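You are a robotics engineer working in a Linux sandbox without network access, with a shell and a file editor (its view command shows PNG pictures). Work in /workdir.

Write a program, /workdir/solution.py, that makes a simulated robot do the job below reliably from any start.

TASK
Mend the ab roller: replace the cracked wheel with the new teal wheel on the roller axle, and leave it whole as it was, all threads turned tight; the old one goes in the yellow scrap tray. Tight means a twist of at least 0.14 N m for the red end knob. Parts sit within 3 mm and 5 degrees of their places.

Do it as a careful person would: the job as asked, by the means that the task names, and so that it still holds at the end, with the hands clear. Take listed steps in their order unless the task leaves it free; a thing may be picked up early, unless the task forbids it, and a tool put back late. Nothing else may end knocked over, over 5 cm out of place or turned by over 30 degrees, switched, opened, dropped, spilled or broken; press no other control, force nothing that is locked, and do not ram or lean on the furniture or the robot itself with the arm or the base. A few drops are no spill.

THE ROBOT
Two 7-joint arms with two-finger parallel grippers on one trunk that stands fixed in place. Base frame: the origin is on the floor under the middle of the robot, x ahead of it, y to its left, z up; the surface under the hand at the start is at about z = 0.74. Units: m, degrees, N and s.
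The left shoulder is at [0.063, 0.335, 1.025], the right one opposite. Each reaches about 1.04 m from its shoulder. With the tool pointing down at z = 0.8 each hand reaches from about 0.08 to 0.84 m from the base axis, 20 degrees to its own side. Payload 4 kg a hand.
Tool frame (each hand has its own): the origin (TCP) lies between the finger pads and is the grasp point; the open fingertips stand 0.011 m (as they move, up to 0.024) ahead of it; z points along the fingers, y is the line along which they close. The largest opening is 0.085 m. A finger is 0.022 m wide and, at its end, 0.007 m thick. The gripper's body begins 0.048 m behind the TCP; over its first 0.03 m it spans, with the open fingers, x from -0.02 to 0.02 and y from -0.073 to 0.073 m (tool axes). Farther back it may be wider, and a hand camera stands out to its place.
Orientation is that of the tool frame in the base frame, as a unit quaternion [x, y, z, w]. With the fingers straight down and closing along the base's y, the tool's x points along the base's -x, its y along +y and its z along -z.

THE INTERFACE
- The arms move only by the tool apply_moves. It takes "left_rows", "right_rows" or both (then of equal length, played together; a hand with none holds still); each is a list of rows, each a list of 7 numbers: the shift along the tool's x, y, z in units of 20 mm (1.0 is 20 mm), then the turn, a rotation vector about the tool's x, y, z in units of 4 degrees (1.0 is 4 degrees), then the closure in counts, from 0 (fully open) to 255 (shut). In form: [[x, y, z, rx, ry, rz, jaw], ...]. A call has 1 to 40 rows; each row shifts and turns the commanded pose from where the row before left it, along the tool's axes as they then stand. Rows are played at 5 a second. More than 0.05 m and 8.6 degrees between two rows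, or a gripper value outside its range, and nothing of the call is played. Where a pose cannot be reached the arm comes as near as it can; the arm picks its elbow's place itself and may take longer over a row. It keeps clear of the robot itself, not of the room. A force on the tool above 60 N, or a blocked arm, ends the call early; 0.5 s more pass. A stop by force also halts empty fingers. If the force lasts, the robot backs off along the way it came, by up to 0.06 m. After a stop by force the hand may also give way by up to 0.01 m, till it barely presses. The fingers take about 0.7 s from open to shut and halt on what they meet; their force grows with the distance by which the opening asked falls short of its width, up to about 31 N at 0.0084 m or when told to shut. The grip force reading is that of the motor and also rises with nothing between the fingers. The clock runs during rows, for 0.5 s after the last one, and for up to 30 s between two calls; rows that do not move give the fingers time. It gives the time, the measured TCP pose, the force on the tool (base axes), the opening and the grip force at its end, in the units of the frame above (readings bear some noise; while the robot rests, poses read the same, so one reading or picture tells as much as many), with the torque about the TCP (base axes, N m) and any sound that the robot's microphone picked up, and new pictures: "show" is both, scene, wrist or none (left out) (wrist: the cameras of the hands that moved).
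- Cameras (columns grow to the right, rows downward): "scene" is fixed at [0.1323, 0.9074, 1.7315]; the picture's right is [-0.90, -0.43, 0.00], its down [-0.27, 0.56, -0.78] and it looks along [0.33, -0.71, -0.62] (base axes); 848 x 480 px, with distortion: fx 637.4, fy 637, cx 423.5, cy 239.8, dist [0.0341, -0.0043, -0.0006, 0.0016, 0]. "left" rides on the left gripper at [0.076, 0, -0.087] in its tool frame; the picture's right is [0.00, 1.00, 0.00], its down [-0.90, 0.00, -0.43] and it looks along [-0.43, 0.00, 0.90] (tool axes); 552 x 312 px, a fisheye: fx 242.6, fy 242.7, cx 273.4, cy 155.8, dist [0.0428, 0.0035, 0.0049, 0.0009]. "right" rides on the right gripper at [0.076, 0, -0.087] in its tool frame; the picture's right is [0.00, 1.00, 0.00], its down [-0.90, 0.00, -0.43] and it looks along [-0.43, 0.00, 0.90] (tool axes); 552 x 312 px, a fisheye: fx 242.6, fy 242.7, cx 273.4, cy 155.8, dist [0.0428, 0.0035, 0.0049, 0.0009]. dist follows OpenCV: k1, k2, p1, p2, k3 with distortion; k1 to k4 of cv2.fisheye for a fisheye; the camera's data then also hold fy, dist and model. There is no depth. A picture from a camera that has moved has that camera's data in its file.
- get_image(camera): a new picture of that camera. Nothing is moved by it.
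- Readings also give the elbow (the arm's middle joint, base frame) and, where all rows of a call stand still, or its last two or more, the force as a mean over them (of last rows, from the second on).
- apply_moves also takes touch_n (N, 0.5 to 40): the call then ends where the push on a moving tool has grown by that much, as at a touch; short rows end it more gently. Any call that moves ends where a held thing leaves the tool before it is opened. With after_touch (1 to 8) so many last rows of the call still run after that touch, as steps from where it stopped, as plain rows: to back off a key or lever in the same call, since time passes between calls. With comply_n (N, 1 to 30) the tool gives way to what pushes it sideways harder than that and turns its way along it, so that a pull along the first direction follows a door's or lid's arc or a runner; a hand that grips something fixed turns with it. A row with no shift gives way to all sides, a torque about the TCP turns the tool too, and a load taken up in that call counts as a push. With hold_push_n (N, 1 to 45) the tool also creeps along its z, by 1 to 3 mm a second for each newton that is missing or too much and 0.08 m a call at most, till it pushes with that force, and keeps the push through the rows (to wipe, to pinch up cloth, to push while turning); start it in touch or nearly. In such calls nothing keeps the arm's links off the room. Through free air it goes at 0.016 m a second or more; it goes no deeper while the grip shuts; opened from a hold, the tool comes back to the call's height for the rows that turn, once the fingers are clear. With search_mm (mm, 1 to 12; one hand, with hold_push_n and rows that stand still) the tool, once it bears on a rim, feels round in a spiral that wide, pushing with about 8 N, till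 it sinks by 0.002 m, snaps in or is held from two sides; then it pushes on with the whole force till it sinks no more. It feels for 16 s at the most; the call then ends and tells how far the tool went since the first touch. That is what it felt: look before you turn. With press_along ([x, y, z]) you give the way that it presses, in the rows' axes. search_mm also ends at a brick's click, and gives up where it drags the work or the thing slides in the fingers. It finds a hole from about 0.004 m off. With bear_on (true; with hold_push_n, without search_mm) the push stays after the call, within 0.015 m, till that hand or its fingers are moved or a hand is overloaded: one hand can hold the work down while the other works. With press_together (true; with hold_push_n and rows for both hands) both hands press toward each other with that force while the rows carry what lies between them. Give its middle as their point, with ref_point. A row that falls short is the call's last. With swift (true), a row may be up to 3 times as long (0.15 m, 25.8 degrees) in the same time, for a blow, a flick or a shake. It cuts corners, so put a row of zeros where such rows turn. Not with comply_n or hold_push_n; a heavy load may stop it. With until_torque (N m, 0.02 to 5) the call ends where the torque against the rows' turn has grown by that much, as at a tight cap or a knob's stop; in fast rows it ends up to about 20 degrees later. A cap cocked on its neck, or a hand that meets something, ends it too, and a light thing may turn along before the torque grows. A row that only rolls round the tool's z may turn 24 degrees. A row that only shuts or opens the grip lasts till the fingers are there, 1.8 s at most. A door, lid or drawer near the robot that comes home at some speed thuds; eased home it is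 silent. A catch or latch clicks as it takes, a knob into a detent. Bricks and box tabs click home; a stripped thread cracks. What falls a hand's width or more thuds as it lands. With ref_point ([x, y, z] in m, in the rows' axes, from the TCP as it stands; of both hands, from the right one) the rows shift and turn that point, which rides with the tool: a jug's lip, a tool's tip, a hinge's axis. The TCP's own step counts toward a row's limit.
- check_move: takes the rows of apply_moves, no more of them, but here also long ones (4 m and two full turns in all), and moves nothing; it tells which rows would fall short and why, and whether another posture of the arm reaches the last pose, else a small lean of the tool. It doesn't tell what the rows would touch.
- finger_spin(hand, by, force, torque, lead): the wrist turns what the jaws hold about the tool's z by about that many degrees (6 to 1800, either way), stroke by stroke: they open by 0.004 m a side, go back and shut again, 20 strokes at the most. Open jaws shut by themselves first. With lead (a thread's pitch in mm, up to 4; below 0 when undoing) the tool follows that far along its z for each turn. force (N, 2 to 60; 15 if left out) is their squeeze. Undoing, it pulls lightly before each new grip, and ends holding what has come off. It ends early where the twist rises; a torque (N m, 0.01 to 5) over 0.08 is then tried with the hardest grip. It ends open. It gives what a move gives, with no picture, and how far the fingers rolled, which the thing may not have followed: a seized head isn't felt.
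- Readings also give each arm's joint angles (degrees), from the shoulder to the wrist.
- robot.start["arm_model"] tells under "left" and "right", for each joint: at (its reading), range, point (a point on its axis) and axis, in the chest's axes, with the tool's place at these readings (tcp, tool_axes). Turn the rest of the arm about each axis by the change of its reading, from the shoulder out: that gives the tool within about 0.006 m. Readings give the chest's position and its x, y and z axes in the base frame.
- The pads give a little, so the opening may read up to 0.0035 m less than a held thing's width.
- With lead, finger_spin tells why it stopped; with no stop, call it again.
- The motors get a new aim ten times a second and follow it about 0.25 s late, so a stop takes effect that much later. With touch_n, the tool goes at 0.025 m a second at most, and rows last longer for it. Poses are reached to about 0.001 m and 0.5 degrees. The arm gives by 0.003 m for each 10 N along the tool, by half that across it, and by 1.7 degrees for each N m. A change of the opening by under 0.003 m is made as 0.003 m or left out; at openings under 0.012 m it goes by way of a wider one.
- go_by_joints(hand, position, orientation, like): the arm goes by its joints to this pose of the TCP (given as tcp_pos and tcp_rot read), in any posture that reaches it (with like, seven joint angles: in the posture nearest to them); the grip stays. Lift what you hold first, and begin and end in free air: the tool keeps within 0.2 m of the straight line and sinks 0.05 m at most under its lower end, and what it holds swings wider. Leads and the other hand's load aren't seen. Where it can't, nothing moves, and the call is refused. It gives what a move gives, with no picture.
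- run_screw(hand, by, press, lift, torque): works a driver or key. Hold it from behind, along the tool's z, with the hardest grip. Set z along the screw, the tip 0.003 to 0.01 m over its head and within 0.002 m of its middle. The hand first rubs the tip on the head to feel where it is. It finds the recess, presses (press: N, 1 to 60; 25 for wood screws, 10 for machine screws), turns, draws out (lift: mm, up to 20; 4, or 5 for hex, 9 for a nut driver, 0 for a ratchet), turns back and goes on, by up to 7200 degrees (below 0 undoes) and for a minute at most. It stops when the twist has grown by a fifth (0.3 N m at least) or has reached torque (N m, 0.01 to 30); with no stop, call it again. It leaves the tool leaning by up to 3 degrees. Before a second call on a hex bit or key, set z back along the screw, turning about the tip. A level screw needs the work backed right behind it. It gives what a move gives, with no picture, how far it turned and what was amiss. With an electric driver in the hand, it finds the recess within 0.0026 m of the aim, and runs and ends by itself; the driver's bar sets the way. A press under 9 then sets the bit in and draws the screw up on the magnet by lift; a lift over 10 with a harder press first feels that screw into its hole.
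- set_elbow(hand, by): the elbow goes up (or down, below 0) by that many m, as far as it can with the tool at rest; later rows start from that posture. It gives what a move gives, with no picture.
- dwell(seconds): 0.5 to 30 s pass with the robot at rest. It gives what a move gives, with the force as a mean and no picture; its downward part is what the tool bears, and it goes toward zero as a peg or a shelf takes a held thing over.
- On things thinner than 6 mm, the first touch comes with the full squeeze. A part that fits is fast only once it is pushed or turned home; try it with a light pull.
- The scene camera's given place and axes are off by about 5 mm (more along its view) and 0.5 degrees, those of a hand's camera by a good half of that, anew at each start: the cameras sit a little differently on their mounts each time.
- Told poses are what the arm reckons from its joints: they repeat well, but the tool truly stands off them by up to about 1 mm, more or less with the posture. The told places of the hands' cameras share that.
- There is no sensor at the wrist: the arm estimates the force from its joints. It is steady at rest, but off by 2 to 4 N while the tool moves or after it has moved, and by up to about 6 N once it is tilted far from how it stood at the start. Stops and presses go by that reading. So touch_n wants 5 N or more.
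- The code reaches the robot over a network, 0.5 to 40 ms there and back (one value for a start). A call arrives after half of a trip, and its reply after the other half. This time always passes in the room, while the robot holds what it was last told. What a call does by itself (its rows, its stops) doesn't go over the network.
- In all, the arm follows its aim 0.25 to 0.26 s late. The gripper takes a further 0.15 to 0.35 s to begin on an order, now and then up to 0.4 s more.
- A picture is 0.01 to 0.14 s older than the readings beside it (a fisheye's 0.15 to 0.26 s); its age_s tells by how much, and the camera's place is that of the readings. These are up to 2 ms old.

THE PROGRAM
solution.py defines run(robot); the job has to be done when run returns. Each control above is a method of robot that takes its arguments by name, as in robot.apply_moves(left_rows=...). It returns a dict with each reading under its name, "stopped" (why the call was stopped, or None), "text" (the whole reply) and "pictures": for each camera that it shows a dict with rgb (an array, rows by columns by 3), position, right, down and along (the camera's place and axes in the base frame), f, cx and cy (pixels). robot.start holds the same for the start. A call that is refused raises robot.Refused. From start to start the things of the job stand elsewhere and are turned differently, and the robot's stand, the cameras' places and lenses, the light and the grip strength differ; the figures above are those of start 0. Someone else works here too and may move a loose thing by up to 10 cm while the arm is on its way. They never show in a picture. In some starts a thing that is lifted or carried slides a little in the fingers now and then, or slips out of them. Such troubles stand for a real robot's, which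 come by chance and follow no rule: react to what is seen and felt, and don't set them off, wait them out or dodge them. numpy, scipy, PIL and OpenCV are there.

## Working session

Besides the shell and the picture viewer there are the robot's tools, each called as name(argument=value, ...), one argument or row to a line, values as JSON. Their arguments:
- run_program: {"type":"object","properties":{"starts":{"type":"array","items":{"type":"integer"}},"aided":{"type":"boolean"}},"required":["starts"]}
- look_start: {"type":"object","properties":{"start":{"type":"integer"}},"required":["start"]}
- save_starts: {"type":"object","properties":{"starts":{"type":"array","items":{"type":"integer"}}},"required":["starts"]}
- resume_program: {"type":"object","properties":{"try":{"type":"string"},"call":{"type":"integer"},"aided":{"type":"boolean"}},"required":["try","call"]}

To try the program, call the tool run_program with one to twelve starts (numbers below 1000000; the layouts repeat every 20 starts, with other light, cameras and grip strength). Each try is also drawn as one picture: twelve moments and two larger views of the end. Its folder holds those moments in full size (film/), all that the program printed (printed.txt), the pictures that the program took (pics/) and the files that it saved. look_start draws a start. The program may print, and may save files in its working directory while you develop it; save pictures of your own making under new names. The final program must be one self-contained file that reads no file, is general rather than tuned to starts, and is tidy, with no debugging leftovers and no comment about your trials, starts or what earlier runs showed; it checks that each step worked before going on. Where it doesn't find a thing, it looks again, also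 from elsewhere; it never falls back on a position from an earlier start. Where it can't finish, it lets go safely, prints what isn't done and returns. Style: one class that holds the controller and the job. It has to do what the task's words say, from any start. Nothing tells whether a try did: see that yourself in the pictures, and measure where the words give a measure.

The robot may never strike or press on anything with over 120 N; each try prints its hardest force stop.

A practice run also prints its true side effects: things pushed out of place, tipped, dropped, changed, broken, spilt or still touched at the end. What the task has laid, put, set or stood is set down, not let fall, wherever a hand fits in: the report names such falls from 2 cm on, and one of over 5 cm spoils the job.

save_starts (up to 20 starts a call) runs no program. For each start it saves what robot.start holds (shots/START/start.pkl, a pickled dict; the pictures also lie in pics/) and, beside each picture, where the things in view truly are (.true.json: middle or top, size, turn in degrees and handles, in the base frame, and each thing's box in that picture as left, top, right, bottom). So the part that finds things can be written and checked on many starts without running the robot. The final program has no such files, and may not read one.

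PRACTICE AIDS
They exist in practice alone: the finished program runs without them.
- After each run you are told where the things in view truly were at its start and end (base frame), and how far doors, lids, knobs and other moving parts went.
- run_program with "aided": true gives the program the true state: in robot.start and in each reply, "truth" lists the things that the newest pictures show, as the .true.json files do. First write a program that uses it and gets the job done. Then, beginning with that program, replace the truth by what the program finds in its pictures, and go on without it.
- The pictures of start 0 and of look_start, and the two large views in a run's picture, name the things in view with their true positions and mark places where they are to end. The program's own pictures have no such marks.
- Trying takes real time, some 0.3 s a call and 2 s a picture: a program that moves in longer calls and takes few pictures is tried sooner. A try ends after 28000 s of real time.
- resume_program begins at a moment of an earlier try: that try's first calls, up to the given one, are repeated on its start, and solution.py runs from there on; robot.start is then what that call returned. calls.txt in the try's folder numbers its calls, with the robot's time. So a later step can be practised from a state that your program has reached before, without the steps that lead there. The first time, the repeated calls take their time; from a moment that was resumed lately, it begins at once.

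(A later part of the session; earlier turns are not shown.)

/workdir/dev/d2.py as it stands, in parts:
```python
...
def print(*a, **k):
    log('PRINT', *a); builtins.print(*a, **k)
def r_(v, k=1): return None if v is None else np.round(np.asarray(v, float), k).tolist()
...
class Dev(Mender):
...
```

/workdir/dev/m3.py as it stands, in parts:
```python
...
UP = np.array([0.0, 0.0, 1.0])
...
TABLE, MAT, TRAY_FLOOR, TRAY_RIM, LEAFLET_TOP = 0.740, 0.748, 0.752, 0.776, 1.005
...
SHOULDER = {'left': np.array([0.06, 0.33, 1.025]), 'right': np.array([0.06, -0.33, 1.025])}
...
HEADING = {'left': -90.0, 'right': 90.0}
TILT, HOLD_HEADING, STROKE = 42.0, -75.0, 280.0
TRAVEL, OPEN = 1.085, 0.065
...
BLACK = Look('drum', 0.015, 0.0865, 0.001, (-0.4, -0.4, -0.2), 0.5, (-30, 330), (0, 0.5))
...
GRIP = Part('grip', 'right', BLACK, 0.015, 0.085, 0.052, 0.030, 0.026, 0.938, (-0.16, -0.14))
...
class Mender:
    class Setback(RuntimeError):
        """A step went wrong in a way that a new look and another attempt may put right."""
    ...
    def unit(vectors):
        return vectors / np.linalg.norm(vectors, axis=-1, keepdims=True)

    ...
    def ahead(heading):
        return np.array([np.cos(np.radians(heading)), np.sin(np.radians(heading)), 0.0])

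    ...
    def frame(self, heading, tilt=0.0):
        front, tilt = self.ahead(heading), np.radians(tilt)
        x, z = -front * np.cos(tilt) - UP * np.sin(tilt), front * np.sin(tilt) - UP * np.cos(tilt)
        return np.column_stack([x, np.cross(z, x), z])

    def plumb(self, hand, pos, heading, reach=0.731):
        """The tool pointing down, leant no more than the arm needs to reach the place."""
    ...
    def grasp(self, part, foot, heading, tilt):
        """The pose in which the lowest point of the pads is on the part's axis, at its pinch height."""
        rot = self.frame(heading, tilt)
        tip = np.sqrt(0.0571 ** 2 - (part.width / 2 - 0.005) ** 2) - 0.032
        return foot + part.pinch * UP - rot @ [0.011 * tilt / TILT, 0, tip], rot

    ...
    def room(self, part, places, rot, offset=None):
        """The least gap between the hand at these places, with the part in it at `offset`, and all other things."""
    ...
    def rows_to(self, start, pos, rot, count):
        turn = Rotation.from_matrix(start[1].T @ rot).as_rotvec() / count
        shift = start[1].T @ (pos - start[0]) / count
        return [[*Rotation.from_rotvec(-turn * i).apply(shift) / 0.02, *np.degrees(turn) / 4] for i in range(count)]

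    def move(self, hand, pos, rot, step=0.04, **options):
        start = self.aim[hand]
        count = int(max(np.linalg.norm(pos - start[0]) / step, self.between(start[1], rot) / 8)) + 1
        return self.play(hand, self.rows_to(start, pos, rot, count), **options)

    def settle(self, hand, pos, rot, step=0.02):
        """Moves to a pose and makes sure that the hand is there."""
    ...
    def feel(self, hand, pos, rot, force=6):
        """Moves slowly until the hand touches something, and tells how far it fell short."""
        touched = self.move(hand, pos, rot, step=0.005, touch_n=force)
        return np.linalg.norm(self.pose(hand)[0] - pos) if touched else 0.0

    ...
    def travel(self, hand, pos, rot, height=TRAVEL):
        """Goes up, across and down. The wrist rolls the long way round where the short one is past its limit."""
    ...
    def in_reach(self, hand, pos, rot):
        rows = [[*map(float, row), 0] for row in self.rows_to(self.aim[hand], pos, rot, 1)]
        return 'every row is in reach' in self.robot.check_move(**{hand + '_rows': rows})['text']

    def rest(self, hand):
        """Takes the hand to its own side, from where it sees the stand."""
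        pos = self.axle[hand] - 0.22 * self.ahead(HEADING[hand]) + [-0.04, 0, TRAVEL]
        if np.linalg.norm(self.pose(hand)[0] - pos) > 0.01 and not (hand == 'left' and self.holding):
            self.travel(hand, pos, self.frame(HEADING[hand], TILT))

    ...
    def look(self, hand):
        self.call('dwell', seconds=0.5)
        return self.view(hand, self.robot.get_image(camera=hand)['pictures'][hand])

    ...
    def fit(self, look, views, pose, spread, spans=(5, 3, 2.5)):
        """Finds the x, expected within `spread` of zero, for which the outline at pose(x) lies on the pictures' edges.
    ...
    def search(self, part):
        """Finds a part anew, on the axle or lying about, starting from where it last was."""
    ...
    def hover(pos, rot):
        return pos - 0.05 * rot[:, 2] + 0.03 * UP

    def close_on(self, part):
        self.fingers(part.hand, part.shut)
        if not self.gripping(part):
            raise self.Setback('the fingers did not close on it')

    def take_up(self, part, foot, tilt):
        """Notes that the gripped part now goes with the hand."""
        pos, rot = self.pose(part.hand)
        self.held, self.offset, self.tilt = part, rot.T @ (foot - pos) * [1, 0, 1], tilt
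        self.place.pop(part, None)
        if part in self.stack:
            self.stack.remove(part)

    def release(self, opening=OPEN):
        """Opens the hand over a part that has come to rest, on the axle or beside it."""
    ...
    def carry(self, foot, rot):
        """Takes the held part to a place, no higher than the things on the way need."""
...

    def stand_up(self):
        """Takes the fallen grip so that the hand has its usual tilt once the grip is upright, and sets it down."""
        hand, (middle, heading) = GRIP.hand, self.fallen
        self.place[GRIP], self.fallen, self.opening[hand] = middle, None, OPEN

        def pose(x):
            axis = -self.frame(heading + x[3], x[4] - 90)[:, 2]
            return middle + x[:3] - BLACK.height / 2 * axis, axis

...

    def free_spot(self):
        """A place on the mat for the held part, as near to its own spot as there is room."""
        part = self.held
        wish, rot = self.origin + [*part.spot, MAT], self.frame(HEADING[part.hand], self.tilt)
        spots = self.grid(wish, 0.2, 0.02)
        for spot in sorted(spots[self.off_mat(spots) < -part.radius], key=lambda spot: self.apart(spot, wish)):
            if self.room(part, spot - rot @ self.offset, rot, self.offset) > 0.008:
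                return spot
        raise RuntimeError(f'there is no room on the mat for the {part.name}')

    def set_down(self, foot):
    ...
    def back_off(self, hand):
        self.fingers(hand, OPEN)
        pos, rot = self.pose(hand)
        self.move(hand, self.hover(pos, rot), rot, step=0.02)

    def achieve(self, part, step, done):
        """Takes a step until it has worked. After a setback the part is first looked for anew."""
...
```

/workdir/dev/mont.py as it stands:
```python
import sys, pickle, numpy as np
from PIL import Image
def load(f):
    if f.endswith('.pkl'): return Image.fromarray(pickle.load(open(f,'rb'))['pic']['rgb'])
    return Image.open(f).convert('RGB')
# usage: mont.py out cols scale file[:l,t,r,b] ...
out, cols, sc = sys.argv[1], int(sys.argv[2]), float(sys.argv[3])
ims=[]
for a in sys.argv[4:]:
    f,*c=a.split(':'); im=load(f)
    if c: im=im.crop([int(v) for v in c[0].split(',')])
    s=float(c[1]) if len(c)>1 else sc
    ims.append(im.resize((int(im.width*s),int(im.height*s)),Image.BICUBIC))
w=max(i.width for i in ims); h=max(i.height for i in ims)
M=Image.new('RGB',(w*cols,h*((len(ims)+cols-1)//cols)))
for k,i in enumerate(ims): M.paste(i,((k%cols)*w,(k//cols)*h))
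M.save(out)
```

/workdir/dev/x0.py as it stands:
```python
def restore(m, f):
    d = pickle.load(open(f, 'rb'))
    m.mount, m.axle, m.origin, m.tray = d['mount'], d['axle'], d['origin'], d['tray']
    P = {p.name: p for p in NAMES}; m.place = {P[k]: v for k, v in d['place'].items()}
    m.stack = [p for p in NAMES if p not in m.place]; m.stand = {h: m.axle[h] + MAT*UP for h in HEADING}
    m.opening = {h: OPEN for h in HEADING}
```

```bash
cd /workdir && tail -48 runs/027_start33/log.txt | cut -c1-190; ls runs/027_start33/*.pkl | sed 's/.*\///' | tr '\n' ' '
```

```text
  go r [0.3313, -0.2147, 1.085] err [0.9, -0.0, 0.0] 0.4 F [1.4, -1.4, -0.3] J [32.0, -2.0, 8.0, 102.0, 0.0, 80.0, -113.0]  
LOOK 13 641.1 right search_grip w 0.0651 axle ([0.49, -0.071, 0.894], -86.0)
  LOC drum 5820 None share 0.38
LOOK 14 645.1 right truth_grip w 0.0651 axle ([0.49, -0.071, 0.894], -86.0)
PRINT drop (-0.16, -0.14) 0.3 found ([-0.204, -0.126, 0.763], 0) None [([-0.203, -0.124, 0.762], -92.0, 90)]
STEP 645.1 grip park
  go r [0.2873, -0.2707, 1.085] err [-0.1, 0.6, 0.5] 0.4 F [0.6, -1.6, -0.6] J [33.0, -12.0, 14.0, 109.0, 3.0, 82.0, -109.0]  
LOOK 15 647.9 right stand_up_grip w 0.0651 axle ([0.49, -0.071, 0.894], -86.0)
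  go r [0.2873, -0.1307, 1.085] err [-0.5, 1.4, -0.3] 0.2 F [0.0, -1.4, 0.3] J [40.0, -1.0, -1.0, 100.0, 0.0, 81.0, -131.0]  
LOOK 16 650.3 right stand_up_grip w 0.0651 axle ([0.49, -0.071, 0.894], -86.0)
  go r [0.337, -0.2018, 1.085] err [-2.6, 1.9, 0.0] 2.5 F [-0.7, -2.0, -1.8] J [-7.0, 37.0, -36.0, 75.0, -5.0, 117.0, 144.0]  
  go r [0.337, -0.2018, 0.8376] err [-0.8, 0.7, -0.1] 0.5 F [-0.8, -2.2, -1.5] J [-5.0, 58.0, -32.0, 88.0, 6.0, 88.0, 150.0]  
  go r [0.2982, -0.2007, 0.8011] err [-0.6, 0.6, -0.1] 0.3 F [-0.9, -2.0, -0.9] J [-5.0, 60.0, -31.0, 96.0, 7.0, 78.0, 150.0]  
  go r [0.2982, -0.2007, 0.8011] err [0.3, -0.4, 0.1] 0.3 F [-1.1, -1.8, -0.9] J [-5.0, 60.0, -31.0, 96.0, 7.0, 78.0, 150.0]  
  go r [0.2982, -0.2007, 0.7761] err [0.1, 0.1, -0.3] 0.2 F [-1.4, -1.4, -1.0] J [-4.0, 63.0, -30.0, 96.0, 8.0, 76.0, 149.0]  
  jaw r 0.026 0.0276 4.7 [-1.4, -1.0, -0.1]
  go r [0.2982, -0.2007, 1.085] err [-0.5, 0.0, 0.4] 0.3 F [-2.3, -1.4, -2.6] J [-9.0, 34.0, -40.0, 82.0, -6.0, 114.0, 144.0]  
  SPOT [-0.16, -0.14, 0.748]
  go r [0.3313, -0.2318, 1.0854] err [0.2, -0.5, -0.2] 0.2 F [0.9, -1.9, -1.7] J [-4.0, 1.0, 18.0, 114.0, -38.0, 86.0, -58.0]  
  go r [0.3313, -0.2318, 0.8302] err [-0.8, -0.5, -0.8] 0.2 F [2.3, -3.3, -2.0] J [-12.0, 35.0, 14.0, 136.0, -62.0, 53.0, -7.0]  
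  go r [0.3313, -0.2318, 0.7802] err [-0.0, 0.4, 21.1] 0.4 F [1.6, -2.5, -1.4] J [-13.0, 40.0, 12.0, 136.0, -68.0, 50.0, -1.0] TOUCH foot 0.7490
  jaw r 0.065 0.0644 0.0 [1.3, -2.1, -0.8]
  go r [0.3313, -0.2652, 0.8674] err [-0.5, -1.1, 0.2] 0.4 F [2.0, -2.1, -0.9] J [-15.0, 29.0, 18.0, 133.0, -52.0, 60.0, -14.0]  
LOOK 17 681.7 right sighted-set_down_grip w 0.0644 axle ([0.49, -0.071, 0.894], -86.0)
  LOC drum 121 [0.3316, -0.2178, 0.748] share 0.79 score 0.96 err [-0.4, -1.8, 0.5] tilt 180
LOOK 18 682.8 right truth_grip w 0.0644 axle ([0.49, -0.071, 0.894], -86.0)
PRINT   parked [-0.16, -0.143, 0.748] [([-0.159, -0.141, 0.79], 72.0, 180)] 682.8
  WAY (90.0, 42.0) room 0.0352
  go r [0.3306, -0.266, 1.085] err [-0.6, -0.6, -0.1] 0.2 F [1.8, -1.4, -1.2] J [-10.0, 2.0, 20.0, 112.0, -37.0, 90.0, -52.0]  
  go r [0.3316, -0.2593, 1.085] err [-0.5, -0.7, -0.3] 0.3 F [1.4, -2.2, -0.8] J [-9.0, 2.0, 19.0, 113.0, -37.0, 89.0, -53.0]  
  go r [0.3316, -0.2593, 0.8925] err [-0.3, -0.3, -0.9] 0.5 F [1.7, -1.6, -0.6] J [-14.0, 25.0, 18.0, 132.0, -50.0, 63.0, -20.0]  
LOOK 19 688.0 right sighted-pick_grip w 0.0644 axle ([0.49, -0.071, 0.894], -86.0)
  LOC drum 121 [0.3317, -0.2179, 0.748] share 0.81 score 0.95 err [-0.3, -1.9, 0.5] tilt 180
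  go r [0.3317, -0.2259, 0.8504] err [1.0, 0.0, -0.1] 0.2 F [2.0, -2.0, -1.6] J [-11.0, 31.0, 13.0, 136.0, -60.0, 54.0, -12.0]  
  go r [0.3317, -0.2259, 0.8504] err [1.2, -0.2, 0.1] 0.2 F [2.0, -2.1, -1.6] J [-11.0, 31.0, 14.0, 136.0, -60.0, 54.0, -12.0]  
  go r [0.3317, -0.2259, 0.8504] err [-0.4, 0.0, 0.0] 0.1 F [1.9, -2.3, -1.9] J [-11.0, 31.0, 14.0, 136.0, -60.0, 54.0, -12.0]  
LOOK 20 691.9 right sighted-pick_grip w 0.0644 axle ([0.49, -0.071, 0.894], -86.0)
  LOC drum 9 [0.3317, -0.2177, 0.748] share 0.79 score 0.95 err [-0.3, -1.7, 0.5] tilt 180
  go r [0.3317, -0.2259, 0.8254] err [0.2, 0.0, -0.6] 0.1 F [1.6, -1.5, -0.7] J [-12.0, 36.0, 12.0, 136.0, -64.0, 52.0, -6.0]  
  jaw r 0.026 0.0255 29.7 [1.9, -1.8, -1.4]
  !! 696.5 apply_moves stopped in row 2 (right hand): the held thing left the tool; the commanded pose is now the measured one None
PRINT EXC n move
    return self.play(hand, self.rows_to(start, pos, rot, count), **options)
           ~~~~~~~~~^^^^^^^^^^^^^^^^^^^^^^^^^^^^^^^^^^^^^^^^^^^^^^^^^^^^^^^
  File "solution.py", line 200, in play
    raise self.Setback('the hold on it gave way')
<run_path>.Mender.Setback: the hold on it gave way

001_sighted-pick_grip.pkl 002_sighted-pick_grip.pkl 003_search_grip.pkl 004_truth_grip.pkl 005_truth_grip.pkl 006_sighted-pick_grip.pkl 007_sighted-pick_grip.pkl 008_search_grip.pkl 009_truth_grip.pkl 010_truth_grip.pkl 011_sighted-pick_grip.pkl 012_sighted-pick_grip.pkl 013_search_grip.pkl 014_truth_grip.pkl 015_stand_up_grip.pkl 016_stand_up_grip.pkl 017_sighted-set_down_grip.pkl 018_truth_grip.pkl 019_sighted-pick_grip.pkl 020_sighted-pick_grip.pkl 
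```

```bash
cd /workdir && R=runs/027_start33; python dev/mont.py /tmp/m.png 2 1.3 $R/015_stand_up_grip.pkl $R/016_stand_up_grip.pkl $R/011_sighted-pick_grip.pkl $R/019_sighted-pick_grip.pkl; python - <<'E'
import pickle
d=pickle.load(open('/workdir/runs/027_start33/019_sighted-pick_grip.pkl','rb'))
print([t for t in d['truth'] if 'grip' in t['name']])
E
```

```text
[{'name': 'black grip', 'centre': [0.332, -0.216, 0.79], 'size': [0.03, 0.029, 0.085], 'yaw': 72.0, 'tilt': 180, 'foot_top_z': [0.748, 0.833]}]
```

View /tmp/m.png

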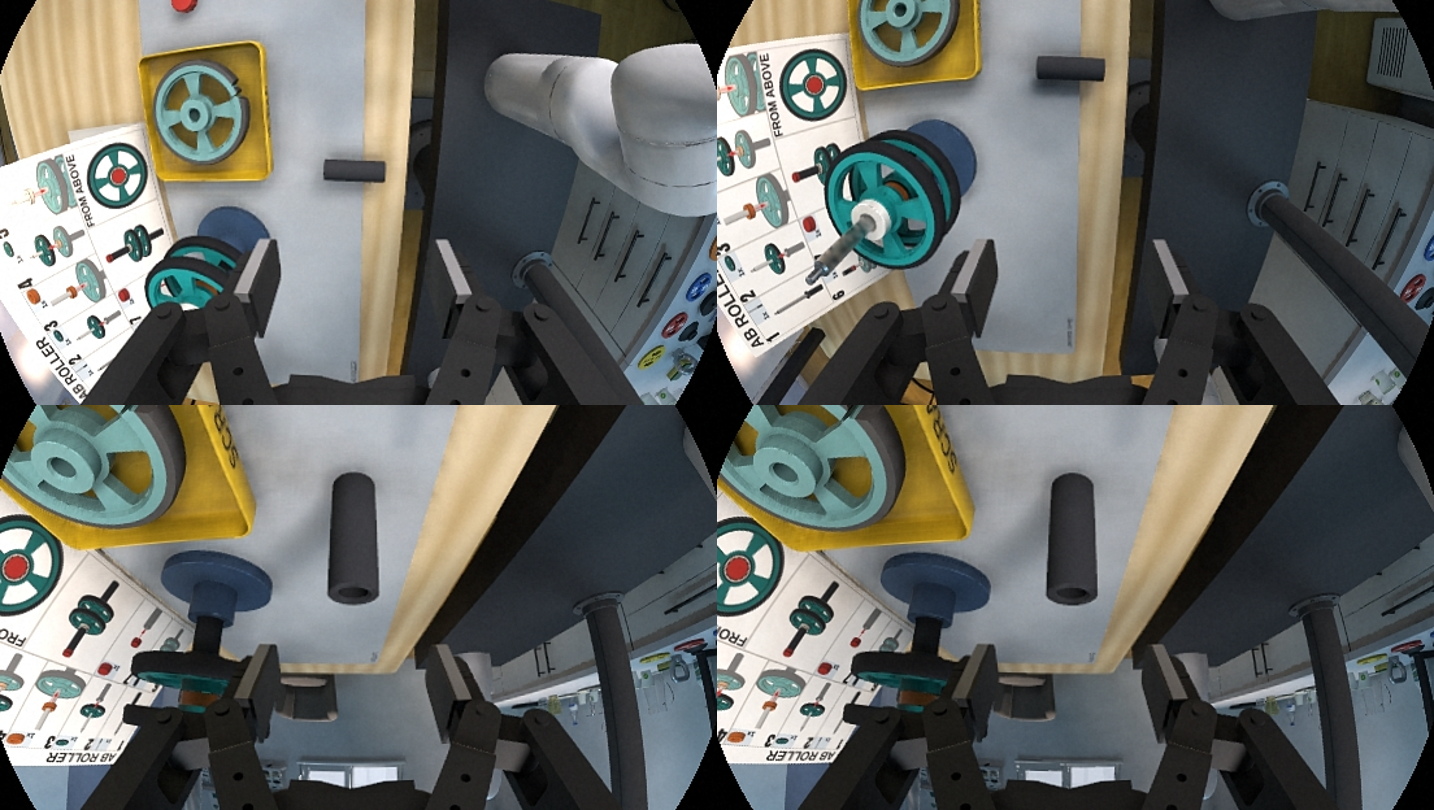

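```bash
cd /workdir && python - <<'E'
s=open('dev/m3.py').read()
a=s.index("    def stand_up(self):"); b=s.index("    def free_spot(self):")
s=s[:a]+'''    def measure_fallen(self, middle, heading):
        """The middle and the axis of the fallen grip, from two views. It may lean on something."""
        hand, views = GRIP.hand, []
        for shift in (-0.07, 0.07):
            pos = np.r_[middle[:2], TRAVEL] + shift * self.ahead(HEADING[hand])
            self.travel(hand, pos, self.plumb(hand, pos, HEADING[hand], 0.72))
            views.append(self.look(hand))

        def pose(x):
            axis = self.unit(self.ahead(heading) + x[3:])
            return middle + x[:3] - BLACK.height / 2 * axis, axis

        x, share = self.fit(BLACK, views, pose, [0.01, 0.01, 0.01, 0.2, 0.2, 0.3], (12, 8, 5, 3, 2.5))
        if share < 0.4:
            raise self.Setback('it is not where it was')
        return middle + x[:3], pose(x)[1]

    def stand_up(self):
        """Takes the fallen grip so that the hand has its usual tilt once the grip is upright, and sets it down."""
        hand, fallen = GRIP.hand, self.fallen
        self.place[GRIP], self.fallen, self.opening[hand] = fallen[0], None, OPEN
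        middle, axis = self.measure_fallen(*fallen)
        for up in sorted((axis, -axis), key=lambda up: up @ (middle - SHOULDER[hand])):
            heading, rise = np.degrees([np.arctan2(up[1], up[0]), np.arcsin(up[2])])
            target, rot = self.grasp(GRIP, middle - (GRIP.pinch + 0.009) * UP, heading, TILT - 90 + rise)
            if self.room(GRIP, [target, self.hover(target, rot)], rot) > -0.006 and self.in_reach(hand, target, rot):
                break
        else:
            raise RuntimeError('the hand cannot get at the fallen grip')
        self.travel(hand, self.hover(target, rot), rot)
        self.settle(hand, target + 0.025 * UP, rot)
        if self.feel(hand, target, rot) > 0.006:
            raise self.Setback('the fingers met something')
        self.close_on(GRIP)
        self.take_up(GRIP, middle - GRIP.height / 2 * up, TILT)
        self.move(hand, np.r_[target[:2], TRAVEL], rot)
        self.set_down(self.free_spot())

'''+s[b:]
open('dev/m3.py','w').write(s)
E
cat > dev/x1.py <<'E'
def run(robot):
    m = Dev(robot); restore(m, '/workdir/runs/017_start33/055_sighted-pick_grip.pkl')
    m.rest('left'); part = m.cur = GRIP
    def truth():
        m.look('right'); return [(r_(t['centre']-m.origin, 3), t['yaw'], t['tilt']) for t in m.truth if t['name'] == 'black grip']
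    for d, h, v in DROPS:
        try:
            m.achieve(part, m.fetch, lambda p: m.held is p); rot = m.frame(90, m.tilt)
            m.carry(m.origin + [*d, MAT + h], rot); m.held = None; m.opening['right'] = 0.04
            m.move('right', m.pose('right')[0] + v, rot, step=0.02); m.place[part] = np.array(m.origin + [*d, MAT + h])
            m.back_off('right'); m.search(part); print('drop', d, h, 'found', m.fallen and (r_(m.fallen[0]-m.origin, 3), m.fallen[1]), r_(m.place.get(part), 3), truth())
            m.achieve(part, m.park, m.place.__contains__)
            print('  parked', r_(m.place[part]-m.origin, 3), truth(), m.state['t'])
        except Exception as e: print('EXC', traceback.format_exc()[-200:]); return
    m.achieve(part, m.put_on, m.stack.__contains__); print(truth())
DROPS = [((-.08, -.07), .31, (-.08, -.07, 0)), ((-.16, -.14), .3, (.08, .07, 0)), ((-.12, -.105), .31, (.08, .07, 0)), ((-.12, -.105), .31, (-.04, -.035, 0)),
         ((-.16, -.14), .3, (0, 0, -.1)), ((-.05, -.04), .31, (-.1, -.09, 0))]
E
cat dev/m3.py dev/d2.py dev/x0.py dev/x1.py > solution.py
```

```text
(no output)
```

resume_program(
  try="017_start33",
  call=368,
  aided=true,
)

```text
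start 33: the program ran to its end; ended at 596 s after 29 calls; force stops 0; side effects: none; picture: runs/028_start33/film.png
truly, at the start (base frame, m): teal wheel middle [0.465, 0.117, 0.765], turned 71.0 degrees; orange spacer middle [0.49, -0.07, 0.885], turned -90.0 degrees; teal wheel middle [0.49, -0.07, 0.909], turned -90.0 degrees; white collar middle [0.49, -0.07, 0.932], turned -90.0 degrees; black grip middle [0.49, -0.07, 0.98], turned -90.0 degrees; red end knob middle [0.49, -0.07, 1.033], turned -90.0 degrees; cracked wheel middle [0.49, -0.07, 0.861], turned -90.0 degrees; scrap top [0.5, -0.285, 0.752], turned -90.0 degrees; roller axle middle [0.49, -0.07, 0.894], turned -90.0 degrees; repair stand middle [0.49, -0.07, 0.773], turned -90.0 degrees; ab roller board middle [0.44, -0.07, 0.744], turned -90.0 degrees; leaflet middle [0.715, -0.07, 0.873], turned -90.0 degrees
truly, at the end (base frame, m): teal wheel middle [0.49, -0.07, 0.861], turned 71.0 degrees; orange spacer middle [0.491, -0.071, 0.885], turned -89.0 degrees; teal wheel middle [0.49, -0.071, 0.909], turned -88.0 degrees; white collar middle [0.49, -0.07, 0.932], turned -88.0 degrees; black grip middle [0.319, -0.158, 0.762], turned -95.0 degrees; red end knob middle [0.521, -0.45, 0.757], turned 89.0 degrees; cracked wheel middle [0.504, -0.289, 0.769], turned -87.0 degrees; scrap top [0.5, -0.285, 0.752], turned -90.0 degrees; roller axle middle [0.49, -0.071, 0.894], turned -86.0 degrees; ab roller board middle [0.44, -0.07, 0.744], turned -90.0 degrees; repair stand middle [0.49, -0.07, 0.773], turned -90.0 degrees; yellow scrap tray middle [0.5, -0.285, 0.762], turned -90.0 degrees; leaflet middle [0.715, -0.07, 0.873], turned -90.0 degrees
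drop (-0.08, -0.07) 0.31 found ([-0.174, -0.084, 0.763], 0) None [([-0.172, -0.083, 0.762], -95.0, 90)]
EXC   self.stand_up()
    ~~~~~~~~~~~~~^^
  File "solution.py", line 642, in stand_up
    raise RuntimeError('the hand cannot get at the fallen grip')
RuntimeError: the hand cannot get at the fallen grip
```

```bash
cd /workdir && python - <<'E'
s=open('dev/m3.py').read()
def rep(old,new):
    global s
    assert s.count(old)==1, old
    s=s.replace(old,new)
rep('''        """Takes the fallen grip so that the hand has its usual tilt once the grip is upright, and sets it down."""
''','''        """Takes the fallen grip near one end, swings that end up, and sets the grip down."""
''')
rep('''            target, rot = self.grasp(GRIP, middle - (GRIP.pinch + 0.009) * UP, heading, TILT - 90 + rise)
''','''            target, rot = self.grasp(GRIP, middle + 0.02 * up - (GRIP.pinch + 0.009) * UP, heading, FLAT_TILT - 90 + rise)
''')
rep("GRIP.height / 2 * up, TILT)","GRIP.height / 2 * up, FLAT_TILT)")
rep("TILT, HOLD_HEADING, STROKE = 42.0, -75.0, 280.0","TILT, FLAT_TILT, HOLD_HEADING, STROKE = 42.0, 64.0, -75.0, 280.0")
open('dev/m3.py','w').write(s)
E
cat dev/m3.py dev/d2.py dev/x0.py dev/x1.py > solution.py
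```

```text
(no output)
```

resume_program(
  try="017_start33",
  call=368,
  aided=true,
)

```text
start 33: the program ran to its end; ended at 599 s after 31 calls; force stops 0; side effects: none; picture: runs/029_start33/film.png
truly, at the start (base frame, m): teal wheel middle [0.465, 0.117, 0.765], turned 71.0 degrees; orange spacer middle [0.49, -0.07, 0.885], turned -90.0 degrees; teal wheel middle [0.49, -0.07, 0.909], turned -90.0 degrees; white collar middle [0.49, -0.07, 0.932], turned -90.0 degrees; black grip middle [0.49, -0.07, 0.98], turned -90.0 degrees; red end knob middle [0.49, -0.07, 1.033], turned -90.0 degrees; cracked wheel middle [0.49, -0.07, 0.861], turned -90.0 degrees; scrap top [0.5, -0.285, 0.752], turned -90.0 degrees; roller axle middle [0.49, -0.07, 0.894], turned -90.0 degrees; repair stand middle [0.49, -0.07, 0.773], turned -90.0 degrees; ab roller board middle [0.44, -0.07, 0.744], turned -90.0 degrees; leaflet middle [0.715, -0.07, 0.873], turned -90.0 degrees
truly, at the end (base frame, m): teal wheel middle [0.49, -0.07, 0.861], turned 71.0 degrees; orange spacer middle [0.491, -0.071, 0.885], turned -89.0 degrees; teal wheel middle [0.49, -0.071, 0.909], turned -88.0 degrees; white collar middle [0.49, -0.07, 0.932], turned -88.0 degrees; black grip middle [0.323, -0.154, 0.762], turned -99.0 degrees; red end knob middle [0.521, -0.45, 0.757], turned 89.0 degrees; cracked wheel middle [0.504, -0.289, 0.769], turned -87.0 degrees; scrap top [0.5, -0.285, 0.752], turned -90.0 degrees; roller axle middle [0.49, -0.071, 0.894], turned -86.0 degrees; ab roller board middle [0.44, -0.07, 0.744], turned -90.0 degrees; repair stand middle [0.49, -0.07, 0.773], turned -90.0 degrees; yellow scrap tray middle [0.5, -0.285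, 0.762], turned -90.0 degrees; leaflet middle [0.715, -0.07, 0.873], turned -90.0 degrees
drop (-0.08, -0.07) 0.31 found ([-0.168, -0.081, 0.763], 168) None [([-0.168, -0.079, 0.762], -99.0, 90)]
EXC   self.stand_up()
    ~~~~~~~~~~~~~^^
  File "solution.py", line 642, in stand_up
    raise RuntimeError('the hand cannot get at the fallen grip')
RuntimeError: the hand cannot get at the fallen grip
```

```bash
cd /workdir && tail -3 runs/029_start33/calls.txt; cp dev/x1.py dev/x2.py; cat > dev/x1.py <<'E'
def run(robot):
    m = Dev(robot); restore(m, '/workdir/runs/017_start33/055_sighted-pick_grip.pkl')
    middle = np.array([.323, -.154, .762]); m.place[GRIP] = middle
    for heading in (171, -9):
        for tilt in (-48, -26, -10, 0):
            target, rot = m.grasp(GRIP, middle + 0.02*m.ahead(heading) - (GRIP.pinch + 0.009) * UP, heading, tilt)
            rows = [[*map(float, row), 0] for row in m.rows_to(m.aim['right'], target, rot, 1)]
            print(heading, tilt, round(m.room(GRIP, [target, m.hover(target, rot)], rot), 3), robot.check_move(right_rows=rows)['text'][:330])
E
cat dev/m3.py dev/d2.py dev/x0.py dev/x1.py > solution.py
```

```text
397 599.3 s dwell
398 599.3 s get_image
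399 599.5 s check_move
```

resume_program(
  try="017_start33",
  call=368,
  aided=true,
)

```text
start 33: the program ran to its end; ended at 563 s after 8 calls; force stops 0; side effects: none; picture: runs/030_start33/film.png
truly, at the start (base frame, m): teal wheel middle [0.465, 0.117, 0.765], turned 71.0 degrees; orange spacer middle [0.49, -0.07, 0.885], turned -90.0 degrees; teal wheel middle [0.49, -0.07, 0.909], turned -90.0 degrees; white collar middle [0.49, -0.07, 0.932], turned -90.0 degrees; black grip middle [0.49, -0.07, 0.98], turned -90.0 degrees; red end knob middle [0.49, -0.07, 1.033], turned -90.0 degrees; cracked wheel middle [0.49, -0.07, 0.861], turned -90.0 degrees; scrap top [0.5, -0.285, 0.752], turned -90.0 degrees; roller axle middle [0.49, -0.07, 0.894], turned -90.0 degrees; repair stand middle [0.49, -0.07, 0.773], turned -90.0 degrees; ab roller board middle [0.44, -0.07, 0.744], turned -90.0 degrees; leaflet middle [0.715, -0.07, 0.873], turned -90.0 degrees
truly, at the end (base frame, m): teal wheel middle [0.49, -0.07, 0.861], turned 71.0 degrees; orange spacer middle [0.491, -0.071, 0.885], turned -89.0 degrees; teal wheel middle [0.49, -0.071, 0.909], turned -88.0 degrees; white collar middle [0.49, -0.07, 0.932], turned -88.0 degrees; black grip middle [0.331, -0.213, 0.79], turned -87.0 degrees; red end knob middle [0.521, -0.45, 0.757], turned 89.0 degrees; cracked wheel middle [0.504, -0.289, 0.769], turned -87.0 degrees; roller axle middle [0.49, -0.071, 0.894], turned -86.0 degrees; repair stand middle [0.49, -0.07, 0.773], turned -90.0 degrees; ab roller board middle [0.44, -0.07, 0.744], turned -90.0 degrees; leaflet middle [0.715, -0.07, 0.873], turned -90.0 degrees; yellow scrap tray middle [0.5, -0.285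, 0.762], turned -90.0 degrees
171 -48 0.084 right hand would fall short: row 1 (row 1: joint 4 at its end (1 is at the shoulder); short by 0.079 m and 29.0 degrees; no clear posture reaches the last pose from here; it does with the tool turned by [-2.0, -15.0, 0.0] degrees about the base axes)
171 -26 0.077 right hand would fall short: row 1 (row 1: joint 4 at its end (1 is at the shoulder); short by 0.026 m and 9.0 degrees; no clear posture reaches the last pose from here; it does with the tool turned by [-11.0, -9.0, -5.0] degrees about the base axes)
171 -10 0.052 every row is in reach
171 0 0.04 every row is in reach
-9 -48 -0.038 every row is in reach
-9 -26 -0.01 every row is in reach
-9 -10 0.007 every row is in reach
-9 0 0.027 every row is in reach
```

```bash
cd /workdir && python - <<'E'
s=open('dev/m3.py').read()
s=s.replace("TILT, FLAT_TILT, HOLD_HEADING, STROKE = 42.0, 64.0, -75.0, 280.0","TILT, HOLD_HEADING, STROKE = 42.0, -75.0, 280.0")
a=s.index("    def stand_up(self):"); b=s.index("    def free_spot(self):")
s=s[:a]+'''    def stand_up(self):
        """Takes the fallen grip with a hand that leans to one end, swings that end up and sets the grip down.

        Where the hand has no room to lean, it takes the grip from straight above and lays it on its own spot instead.
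        """
        hand, fallen, depth = GRIP.hand, self.fallen, (GRIP.pinch + 0.009) * UP
        self.place[GRIP], self.fallen, self.opening[hand] = fallen[0], None, OPEN
        middle, axis = self.measure_fallen(*fallen)
        ends = sorted((axis, -axis), key=lambda end: end @ (middle - SHOULDER[hand]))
        for tilt, end in product((TILT - 90, 0), ends):
            heading, rise = np.degrees([np.arctan2(end[1], end[0]), np.arcsin(end[2])])
            target, rot = self.grasp(GRIP, middle - depth, heading, tilt + rise)
            if self.room(GRIP, [target, self.hover(target, rot)], rot) > -0.003 and self.in_reach(hand, target, rot):
                break
        else:
            raise RuntimeError('the hand cannot get at the fallen grip')
        self.travel(hand, self.hover(target, rot), rot)
        self.settle(hand, target + 0.025 * UP, rot)
        if self.feel(hand, target, rot) > 0.006:
            raise self.Setback('the fingers met something')
        self.close_on(GRIP)
        self.take_up(GRIP, middle - GRIP.height / 2 * end, TILT)
        self.move(hand, np.r_[target[:2], TRAVEL], rot)
        if tilt:
            self.set_down(self.free_spot())
        else:
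            target, rot = self.grasp(GRIP, self.free_spot() + GRIP.radius * UP - depth, HEADING[hand], 0)
            self.travel(hand, target + 0.03 * UP, rot)
            self.feel(hand, target - 0.002 * UP, rot)
            self.release()
            raise self.Setback('it had to be turned first')

'''+s[b:]
open('dev/m3.py','w').write(s)
E
cat dev/m3.py dev/d2.py dev/x0.py dev/x2.py > solution.py
```

```text
(no output)
```

resume_program(
  try="017_start33",
  call=368,
  aided=true,
)

```text
start 33: the program ran to its end; ended at 799 s after 196 calls; force stops 0; side effects: none; picture: runs/031_start33/film.png
truly, at the start (base frame, m): teal wheel middle [0.465, 0.117, 0.765], turned 71.0 degrees; orange spacer middle [0.49, -0.07, 0.885], turned -90.0 degrees; teal wheel middle [0.49, -0.07, 0.909], turned -90.0 degrees; white collar middle [0.49, -0.07, 0.932], turned -90.0 degrees; black grip middle [0.49, -0.07, 0.98], turned -90.0 degrees; red end knob middle [0.49, -0.07, 1.033], turned -90.0 degrees; cracked wheel middle [0.49, -0.07, 0.861], turned -90.0 degrees; scrap top [0.5, -0.285, 0.752], turned -90.0 degrees; roller axle middle [0.49, -0.07, 0.894], turned -90.0 degrees; repair stand middle [0.49, -0.07, 0.773], turned -90.0 degrees; ab roller board middle [0.44, -0.07, 0.744], turned -90.0 degrees; leaflet middle [0.715, -0.07, 0.873], turned -90.0 degrees
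truly, at the end (base frame, m): teal wheel middle [0.49, -0.07, 0.861], turned 71.0 degrees; orange spacer middle [0.491, -0.071, 0.885], turned -89.0 degrees; teal wheel middle [0.49, -0.071, 0.909], turned -88.0 degrees; white collar middle [0.49, -0.07, 0.932], turned -88.0 degrees; black grip middle [0.331, -0.213, 0.762], turned 180.0 degrees; red end knob middle [0.521, -0.45, 0.757], turned 89.0 degrees; cracked wheel middle [0.504, -0.289, 0.769], turned -87.0 degrees; scrap top [0.5, -0.285, 0.752], turned -90.0 degrees; roller axle middle [0.49, -0.071, 0.894], turned -86.0 degrees; yellow scrap tray middle [0.5, -0.285, 0.762], turned -90.0 degrees; repair stand middle [0.49, -0.07, 0.773], turned -90.0 degrees; ab roller board middle [0.44, -0.07, 0.744], turned -90.0 degrees; leaflet middle [0.715, -0.07, 0.873], turned -90.0 degrees
drop (-0.08, -0.07) 0.31 found ([-0.201, -0.114, 0.763], 0) None [([-0.201, -0.112, 0.762], 84.0, 90)]
  parked [-0.159, -0.144, 0.748] [([-0.159, -0.142, 0.79], 144.0, 180)] 628.5
grip: the fingers did not close on it; trying again
drop (-0.16, -0.14) 0.3 found ([-0.081, -0.123, 0.767], 0) None [([-0.084, -0.127, 0.79], -94.0, 90)]
grip: it had to be turned first; trying again
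  parked [-0.16, -0.168, 0.748] [([-0.16, -0.138, 0.762], 180.0, 90)] 712.1
grip: the fingers did not close on it; trying again
grip: it is not where it was; trying again
grip: it is not where it was; trying again
grip: it is not where it was; trying again
grip: it is not where it was; trying again
grip: it is not where it was; trying again
EXC        ~~~~~~~~~~~~~~~^^^^^^^^^^^^^^^^^^
  File "solution.py", line 929, in achieve
    raise RuntimeError(f'all attempts with the {part.name} failed')
RuntimeError: all attempts with the grip failed
```

```bash
cd /workdir && grep -n -B4 -A3 "did not close" runs/031_start33/log.txt | cut -c1-170; grep -h "jaw r 0.026" runs/01[79]_*/log.txt runs/02[7-9]_*/log.txt runs/031*/log.txt | awk '{print $4,$5}' | sort | tr '\n' ';'
```

```text
56-LOOK 10 637.3 right sighted-pick_grip w 0.0644 axle ([0.49, -0.071, 0.894], -86.0)
57-  LOC drum 9 [0.3322, -0.2186, 0.748] share 0.79 score 0.95 err [0.2, -1.6, 0.5] tilt 180
58-  go r [0.3321, -0.2266, 0.8254] err [-0.3, 0.3, 0.0] 0.2 F [1.4, -2.6, 0.3] J [1.0, 38.0, 29.0, 137.0, -67.0, 62.0, -2.0]  
59-  jaw r 0.026 0.0255 0.1 [0.9, -2.5, 0.6]
60:PRINT grip: the fingers did not close on it; trying again
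61-  jaw r 0.065 0.0648 0.0 [1.0, -2.4, 0.5]
62-  go r [0.332, -0.2598, 0.8928] err [0.6, -0.1, 0.6] 0.2 F [1.2, -1.3, -0.8] J [1.0, 27.0, 36.0, 132.0, -52.0, 69.0, -15.0]  
63-  go r [0.3326, -0.2599, 1.085] err [-0.3, -0.7, 0.1] 0.2 F [1.7, -2.2, -2.2] J [9.0, 2.0, 37.0, 113.0, -37.0, 89.0, -53.0]  
--
127-  LOC drum 9 [0.3313, -0.2433, 0.748] share 0.3 score 0.49 err [0.3, -30.3, 28.5] tilt 90
128-  go r [0.3314, -0.2516, 0.8504] err [-0.3, 0.5, -0.2] 0.2 F [1.3, -2.1, -0.9] J [2.0, 35.0, 38.0, 135.0, -60.0, 68.0, -4.0]  
129-  go r [0.3314, -0.2516, 0.8254] err [0.3, 0.3, -0.4] 0.2 F [2.6, -0.9, -1.1] J [0.0, 40.0, 36.0, 135.0, -64.0, 66.0, 1.0]  
130-  jaw r 0.026 0.0262 0.1 [2.7, -1.0, -1.1]
131:PRINT grip: the fingers did not close on it; trying again
132-  jaw r 0.065 0.0644 0.2 [2.6, -0.9, -1.2]
133-  go r [0.3318, -0.2847, 0.8922] err [-0.6, -0.6, -0.1] 0.2 F [2.9, -1.6, -2.2] J [-0.0, 29.0, 41.0, 130.0, -51.0, 73.0, -11.0]  
134-  go r [0.3312, -0.2853, 1.085] err [-0.8, 0.1, 0.0] 0.2 F [1.1, -2.4, -1.4] J [9.0, 4.0, 43.0, 112.0, -36.0, 93.0, -48.0]  
0.0243 24.3;0.0255 0.1;0.0255 29.7;0.0262 0.1;0.0262 3.8;0.0262 5.7;0.0264 4.9;0.0267 3.4;0.0267 3.8;0.0267 4.6;0.0269 3.2;0.0271 2.6;0.0271 2.7;0.0271 2.8;0.0272 1.9;0.0272 2.3;0.0272 2.5;0.0272 2.6;0.0272 3.0;0.0273 2.0;0.0273 2.7;0.0273 2.7;0.0273 2.8;0.0273 2.8;0.0273 2.9;0.0273 2.9;0.0273 3.3;0.0273 3.3;0.0273 3.3;0.0273 3.5;0.0273 3.8;0.0273 3.9;0.0276 3.9;0.0276 4.7;0.0276 4.7;0.0276 5.4;0.0277 2.2;0.0277 2.5;0.0283 8.7;0.0284 10.1;0.0285 8.9;0.0285 9.2;0.0287 10.2;0.0287 16.6;0.0287 8.2;0.0288 11.7;0.0288 6.1;0.0288 6.7;0.0288 7.1;0.0288 7.2;0.0288 7.5;0.0288 7.7;0.0288 9.0;0.0288 9.1;0.0289 10.1;0.0289 5.9;0.0289 6.7;0.0289 7.3;0.0289 7.4;0.0289 9.0;0.0289 9.2;0.0292 11.7;0.0293 8.4;
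```

```bash
cd /workdir && awk '$4!="apply_moves"{printf "%s %s %s; ", $1,$2,substr($4,1,5)}' runs/025_start574/calls.txt | cut -c1-2600; echo; ls runs/025_start574/pics/*.png | sed 's/.*\///' | tr '\n' ' '; grep -h "grip" runs/01[379]_*/printed.txt
```

```text
1 4.4 go_by; 2 6.1 go_by; 4 7.9 dwell; 5 7.9 get_i; 7 9.8 dwell; 8 9.8 get_i; 10 13.4 dwell; 11 13.4 get_i; 13 16.2 dwell; 14 16.3 get_i; 16 20.3 dwell; 17 20.3 get_i; 19 24.1 dwell; 20 24.2 get_i; 22 26.9 dwell; 23 27.0 get_i; 25 29.2 dwell; 26 29.2 get_i; 29 33.6 dwell; 30 33.6 get_i; 31 34.8 dwell; 32 34.8 get_i; 34 37.8 dwell; 35 37.8 get_i; 37 41.4 dwell; 38 41.5 get_i; 40 45.1 dwell; 41 45.2 get_i; 43 48.0 dwell; 44 48.0 get_i; 46 50.2 dwell; 47 50.2 get_i; 50 53.7 dwell; 51 53.8 get_i; 53 56.9 dwell; 54 56.9 get_i; 55 57.1 check; 58 61.7 dwell; 59 61.7 get_i; 62 65.4 dwell; 63 65.4 get_i; 72 78.2 dwell; 73 78.2 get_i; 76 83.4 dwell; 77 83.5 get_i; 79 94.2 go_by; 147 227.1 dwell; 148 227.1 get_i; 155 241.7 dwell; 156 241.7 get_i; 162 261.7 go_by; 166 266.5 dwell; 167 266.5 get_i; 178 287.2 dwell; 179 287.2 get_i; 183 292.6 dwell; 184 292.6 get_i; 191 305.3 dwell; 192 305.4 get_i; 198 316.5 dwell; 199 316.5 get_i; 204 325.0 dwell; 205 325.1 get_i; 212 339.1 dwell; 213 339.1 get_i; 219 348.7 dwell; 220 348.7 get_i; 225 356.0 dwell; 226 356.0 get_i; 232 369.8 dwell; 233 369.8 get_i; 239 381.6 dwell; 240 381.6 get_i; 244 390.0 dwell; 245 390.0 get_i; 253 406.4 dwell; 254 406.5 get_i; 257 411.1 dwell; 258 411.2 get_i; 264 419.5 dwell; 265 419.6 get_i; 268 423.1 check; 271 428.1 dwell; 272 428.1 get_i; 276 432.6 dwell; 277 432.6 get_i; 283 443.8 dwell; 284 443.9 get_i; 285 445.1 dwell; 286 445.2 get_i; 297 465.2 check; 300 470.7 dwell; 301 470.7 get_i; 305 474.4 dwell; 306 474.4 get_i; 312 485.5 dwell; 313 485.5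 get_i; 314 487.0 dwell; 315 487.0 get_i; 326 504.9 check; 329 508.9 dwell; 330 509.0 get_i; 333 512.0 dwell; 334 512.1 get_i; 340 522.4 dwell; 341 522.4 get_i; 342 524.0 dwell; 343 524.0 get_i; 353 540.8 check; 356 545.2 dwell; 357 545.2 get_i; 359 547.4 dwell; 360 547.5 get_i; 366 558.5 dwell; 367 558.5 get_i; 368 560.1 dwell; 369 560.2 get_i; 378 573.8 check; 382 579.0 dwell; 383 579.0 get_i; 385 581.2 dwell; 386 581.3 get_i; 394 592.9 dwell; 395 593.0 get_i; 396 594.4 check; 399 598.7 dwell; 400 598.7 get_i; 404 602.4 dwell; 405 602.4 get_i; 411 612.1 dwell; 412 612.1 get_i; 423 628.3 dwell; 424 628.3 get_i; 426 640.0 go_by; 434 654.4 check; 437 658.9 dwell; 438 658.9 get_i; 442 662.6 dwell; 443 662.6 get_i; 450 676.2 dwell; 451 676.2 get_i; 528 827.4 go_by; 530 830.3 dwell; 531 830.3 get_i; 532 831.4 dwell; 533 831.4 get_i; 

000_left.png 000_right.png 000_scene.png 006_right.png 009_left.png 013_left.png 016_left.png 020_left.png 023_left.png 027_left.png 030_left.png 035_left.png 037_right.png 041_right.png 044_right.png 048_right.png 051_right.png 055_right.png 059_right.png 063_left.png 069_left.png 073_left.png 086_left.png 091_right.png 177_right.png 186_right.png 199_left.png 212_right.png 218_left.png 226_right.png 234_right.png 241_right.png 249_left.png 257_left.png 263_left.png 271_right.png 278_right.png 284_left.png 293_right.png 298_left.png 305_right.png 312_left.png 318_left.png 325_right.png 327_left.png 343_right.png 348_right.png 356_left.png 358_right.png 373_left.png 378_left.png 385_right.png 387_left.png 402_right.png 405_right.png 412_left.png 414_right.png 429_right.png 432_right.png 441_right.png 447_right.png 452_right.png 459_left.png 472_right.png 486_right.png 492_right.png 500_right.png 584_left.png 586_right.png grip: it does not go down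 to its seat; trying again
grip: it does not go down to its seat; trying again
grip: it does not go down to its seat; trying again
grip: it does not go down to its seat; trying again
grip: it does not go down to its seat; trying again
grip: it does not go down to its seat; trying again
Stopped because all attempts with the grip failed. Not done: fit the new wheel and the other parts; screw the end knob tight; see that the roller is whole.
grip: it slipped out of the fingers; trying again
grip: stopped in row 1 (right hand): the held thing left the tool; the commanded pose is now the measured one; trying again
grip: the hold on it gave way; trying again
grip: it slipped out of the fingers; trying again
grip: the hold on it gave way; trying again
```

```bash
cd /workdir && sed -n 385,395p runs/025_start574/calls.txt; for f in $(grep -l "grip: it slipped" runs/01[379]_*/printed.txt); do d=$(dirname $f); echo $d; grep -B6 -A6 "grip: it slipped" $d/log.txt | cut -c1-170; done; cat > /tmp/p.py <<'E'
def run(robot):
    s = robot.start
    print({k: s[k] for k in ('t', 'right_tcp_pos', 'right_width', 'right_gripper_force', 'stopped')}, s['text'][:300])
    print([t for t in robot.get_image(camera='right').get('truth') if 'grip' in t['name']])
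E
cp /tmp/p.py solution.py
```

```text
385 581.2 s dwell
386 581.3 s get_image
387 583.0 s apply_moves
388 584.4 s apply_moves
389 585.9 s apply_moves
390 587.2 s apply_moves
391 588.6 s apply_moves
392 590.2 s apply_moves
393 591.9 s apply_moves
394 592.9 s dwell
395 593.0 s get_image
runs/017_start35
  go r [0.3281, -0.2164, 0.8504] err [-0.2, 0.1, 0.5] 0.3 F [-0.7, -2.0, 0.7] J [2.0, 32.0, 29.0, 138.0, -64.0, 61.0, -8.0]  
LOOK 56 573.0 right sighted-pick_grip w 0.0651 axle ([0.489, -0.07, 0.894], -88.0)
  LOC drum 9 [0.328, -0.2081, 0.748] share 0.78 score 0.98 err [-1.0, 1.9, 0.5] tilt 0
  go r [0.3281, -0.2164, 0.8254] err [0.3, 0.5, 0.4] 0.3 F [-1.0, -0.3, 1.8] J [0.0, 38.0, 27.0, 138.0, -69.0, 60.0, -1.0]  
  jaw r 0.026 0.0243 24.3 [-0.6, 0.6, 1.9]
  !! 577.3 apply_moves stopped in row 1 (right hand): the held thing left the tool; the commanded pose is now the measured one None
PRINT grip: it slipped out of the fingers; trying again
  jaw r 0.065 0.0651 0.0 [-0.2, -1.2, -0.8]
  go r [0.3282, -0.2498, 0.9006] err [-0.6, -0.2, -0.3] 0.0 F [0.5, -2.2, -1.3] J [-0.0, 25.0, 33.0, 133.0, -52.0, 68.0, -17.0]  
  go r [0.3276, -0.25, 1.085] err [-0.3, 0.4, 0.0] 0.3 F [-0.9, -0.5, -1.5] J [7.0, 0.0, 33.0, 114.0, -37.0, 88.0, -54.0]  
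  go r [0.3287, -0.2088, 1.085] err [0.1, 0.0, 0.5] 0.4 F [1.3, -1.1, 0.4] J [26.0, -2.0, 2.0, 102.0, -0.0, 80.0, -114.0]  
LOOK 57 584.7 right search_grip w 0.0651 axle ([0.489, -0.07, 0.894], -88.0)
  LOC drum 5830 [0.3278, -0.2081, 0.748] share 1.0 score 0.91 err [-0.2, 1.9, 0.5] tilt 0
runs/019_start51
  go r [0.5896, -0.0774, 1.0274] err [0.7, -0.4, -0.8] 0.2 F [3.5, -0.8, 1.4] J [16.0, 35.0, 19.0, 77.0, -55.0, 78.0, -73.0]  
  go r [0.5896, -0.0774, 1.0274] err [0.4, 0.1, 0.5] 0.5 F [3.1, -1.4, 1.6] J [16.0, 35.0, 20.0, 77.0, -55.0, 78.0, -73.0]  
  go r [0.5896, -0.0774, 1.0274] err [0.4, 0.0, 0.3] 0.4 F [3.0, -1.4, 1.4] J [16.0, 35.0, 20.0, 77.0, -55.0, 78.0, -73.0]  
  go r [0.5896, -0.0774, 1.0154] err [-0.3, 0.2, -0.3] 0.3 F [2.5, -1.2, 1.4] J [16.0, 36.0, 19.0, 79.0, -55.0, 77.0, -71.0]  
  jaw r 0.026 0.0285 9.2 [2.7, -1.3, 1.4]
  !! 292.0 apply_moves stopped in row 13 (right hand): the held thing left the tool; the commanded pose is now the measured one None
PRINT grip: it slipped out of the fingers; trying again
  jaw r 0.065 0.0647 0.0 [2.3, -1.7, 1.5]
  go r [0.5891, -0.1114, 1.1444] err [0.3, -0.0, 0.2] 0.1 F [1.9, -0.1, -0.9] J [12.0, 31.0, 20.0, 62.0, -52.0, 93.0, -84.0]  
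  go r [0.5896, -0.1494, 1.085] err [-1.1, -0.0, -0.5] 0.4 F [2.6, 0.9, 0.7] J [8.0, 32.0, 20.0, 71.0, -52.0, 89.0, -74.0]  
LOOK 29 298.6 right search_grip w 0.0647 axle ([0.59, -0.07, 0.894], -89.0)
  LOC drum 49 [0.5891, -0.0691, 0.938] share 0.66 score 0.56 err [-0.9, 0.9, 0.5] tilt 0
  go r [0.5896, -0.1343, 1.085] err [0.2, -0.4, -0.2] 0.3 F [2.0, -1.2, 1.6] J [9.0, 32.0, 20.0, 71.0, -52.0, 88.0, -75.0]  
```

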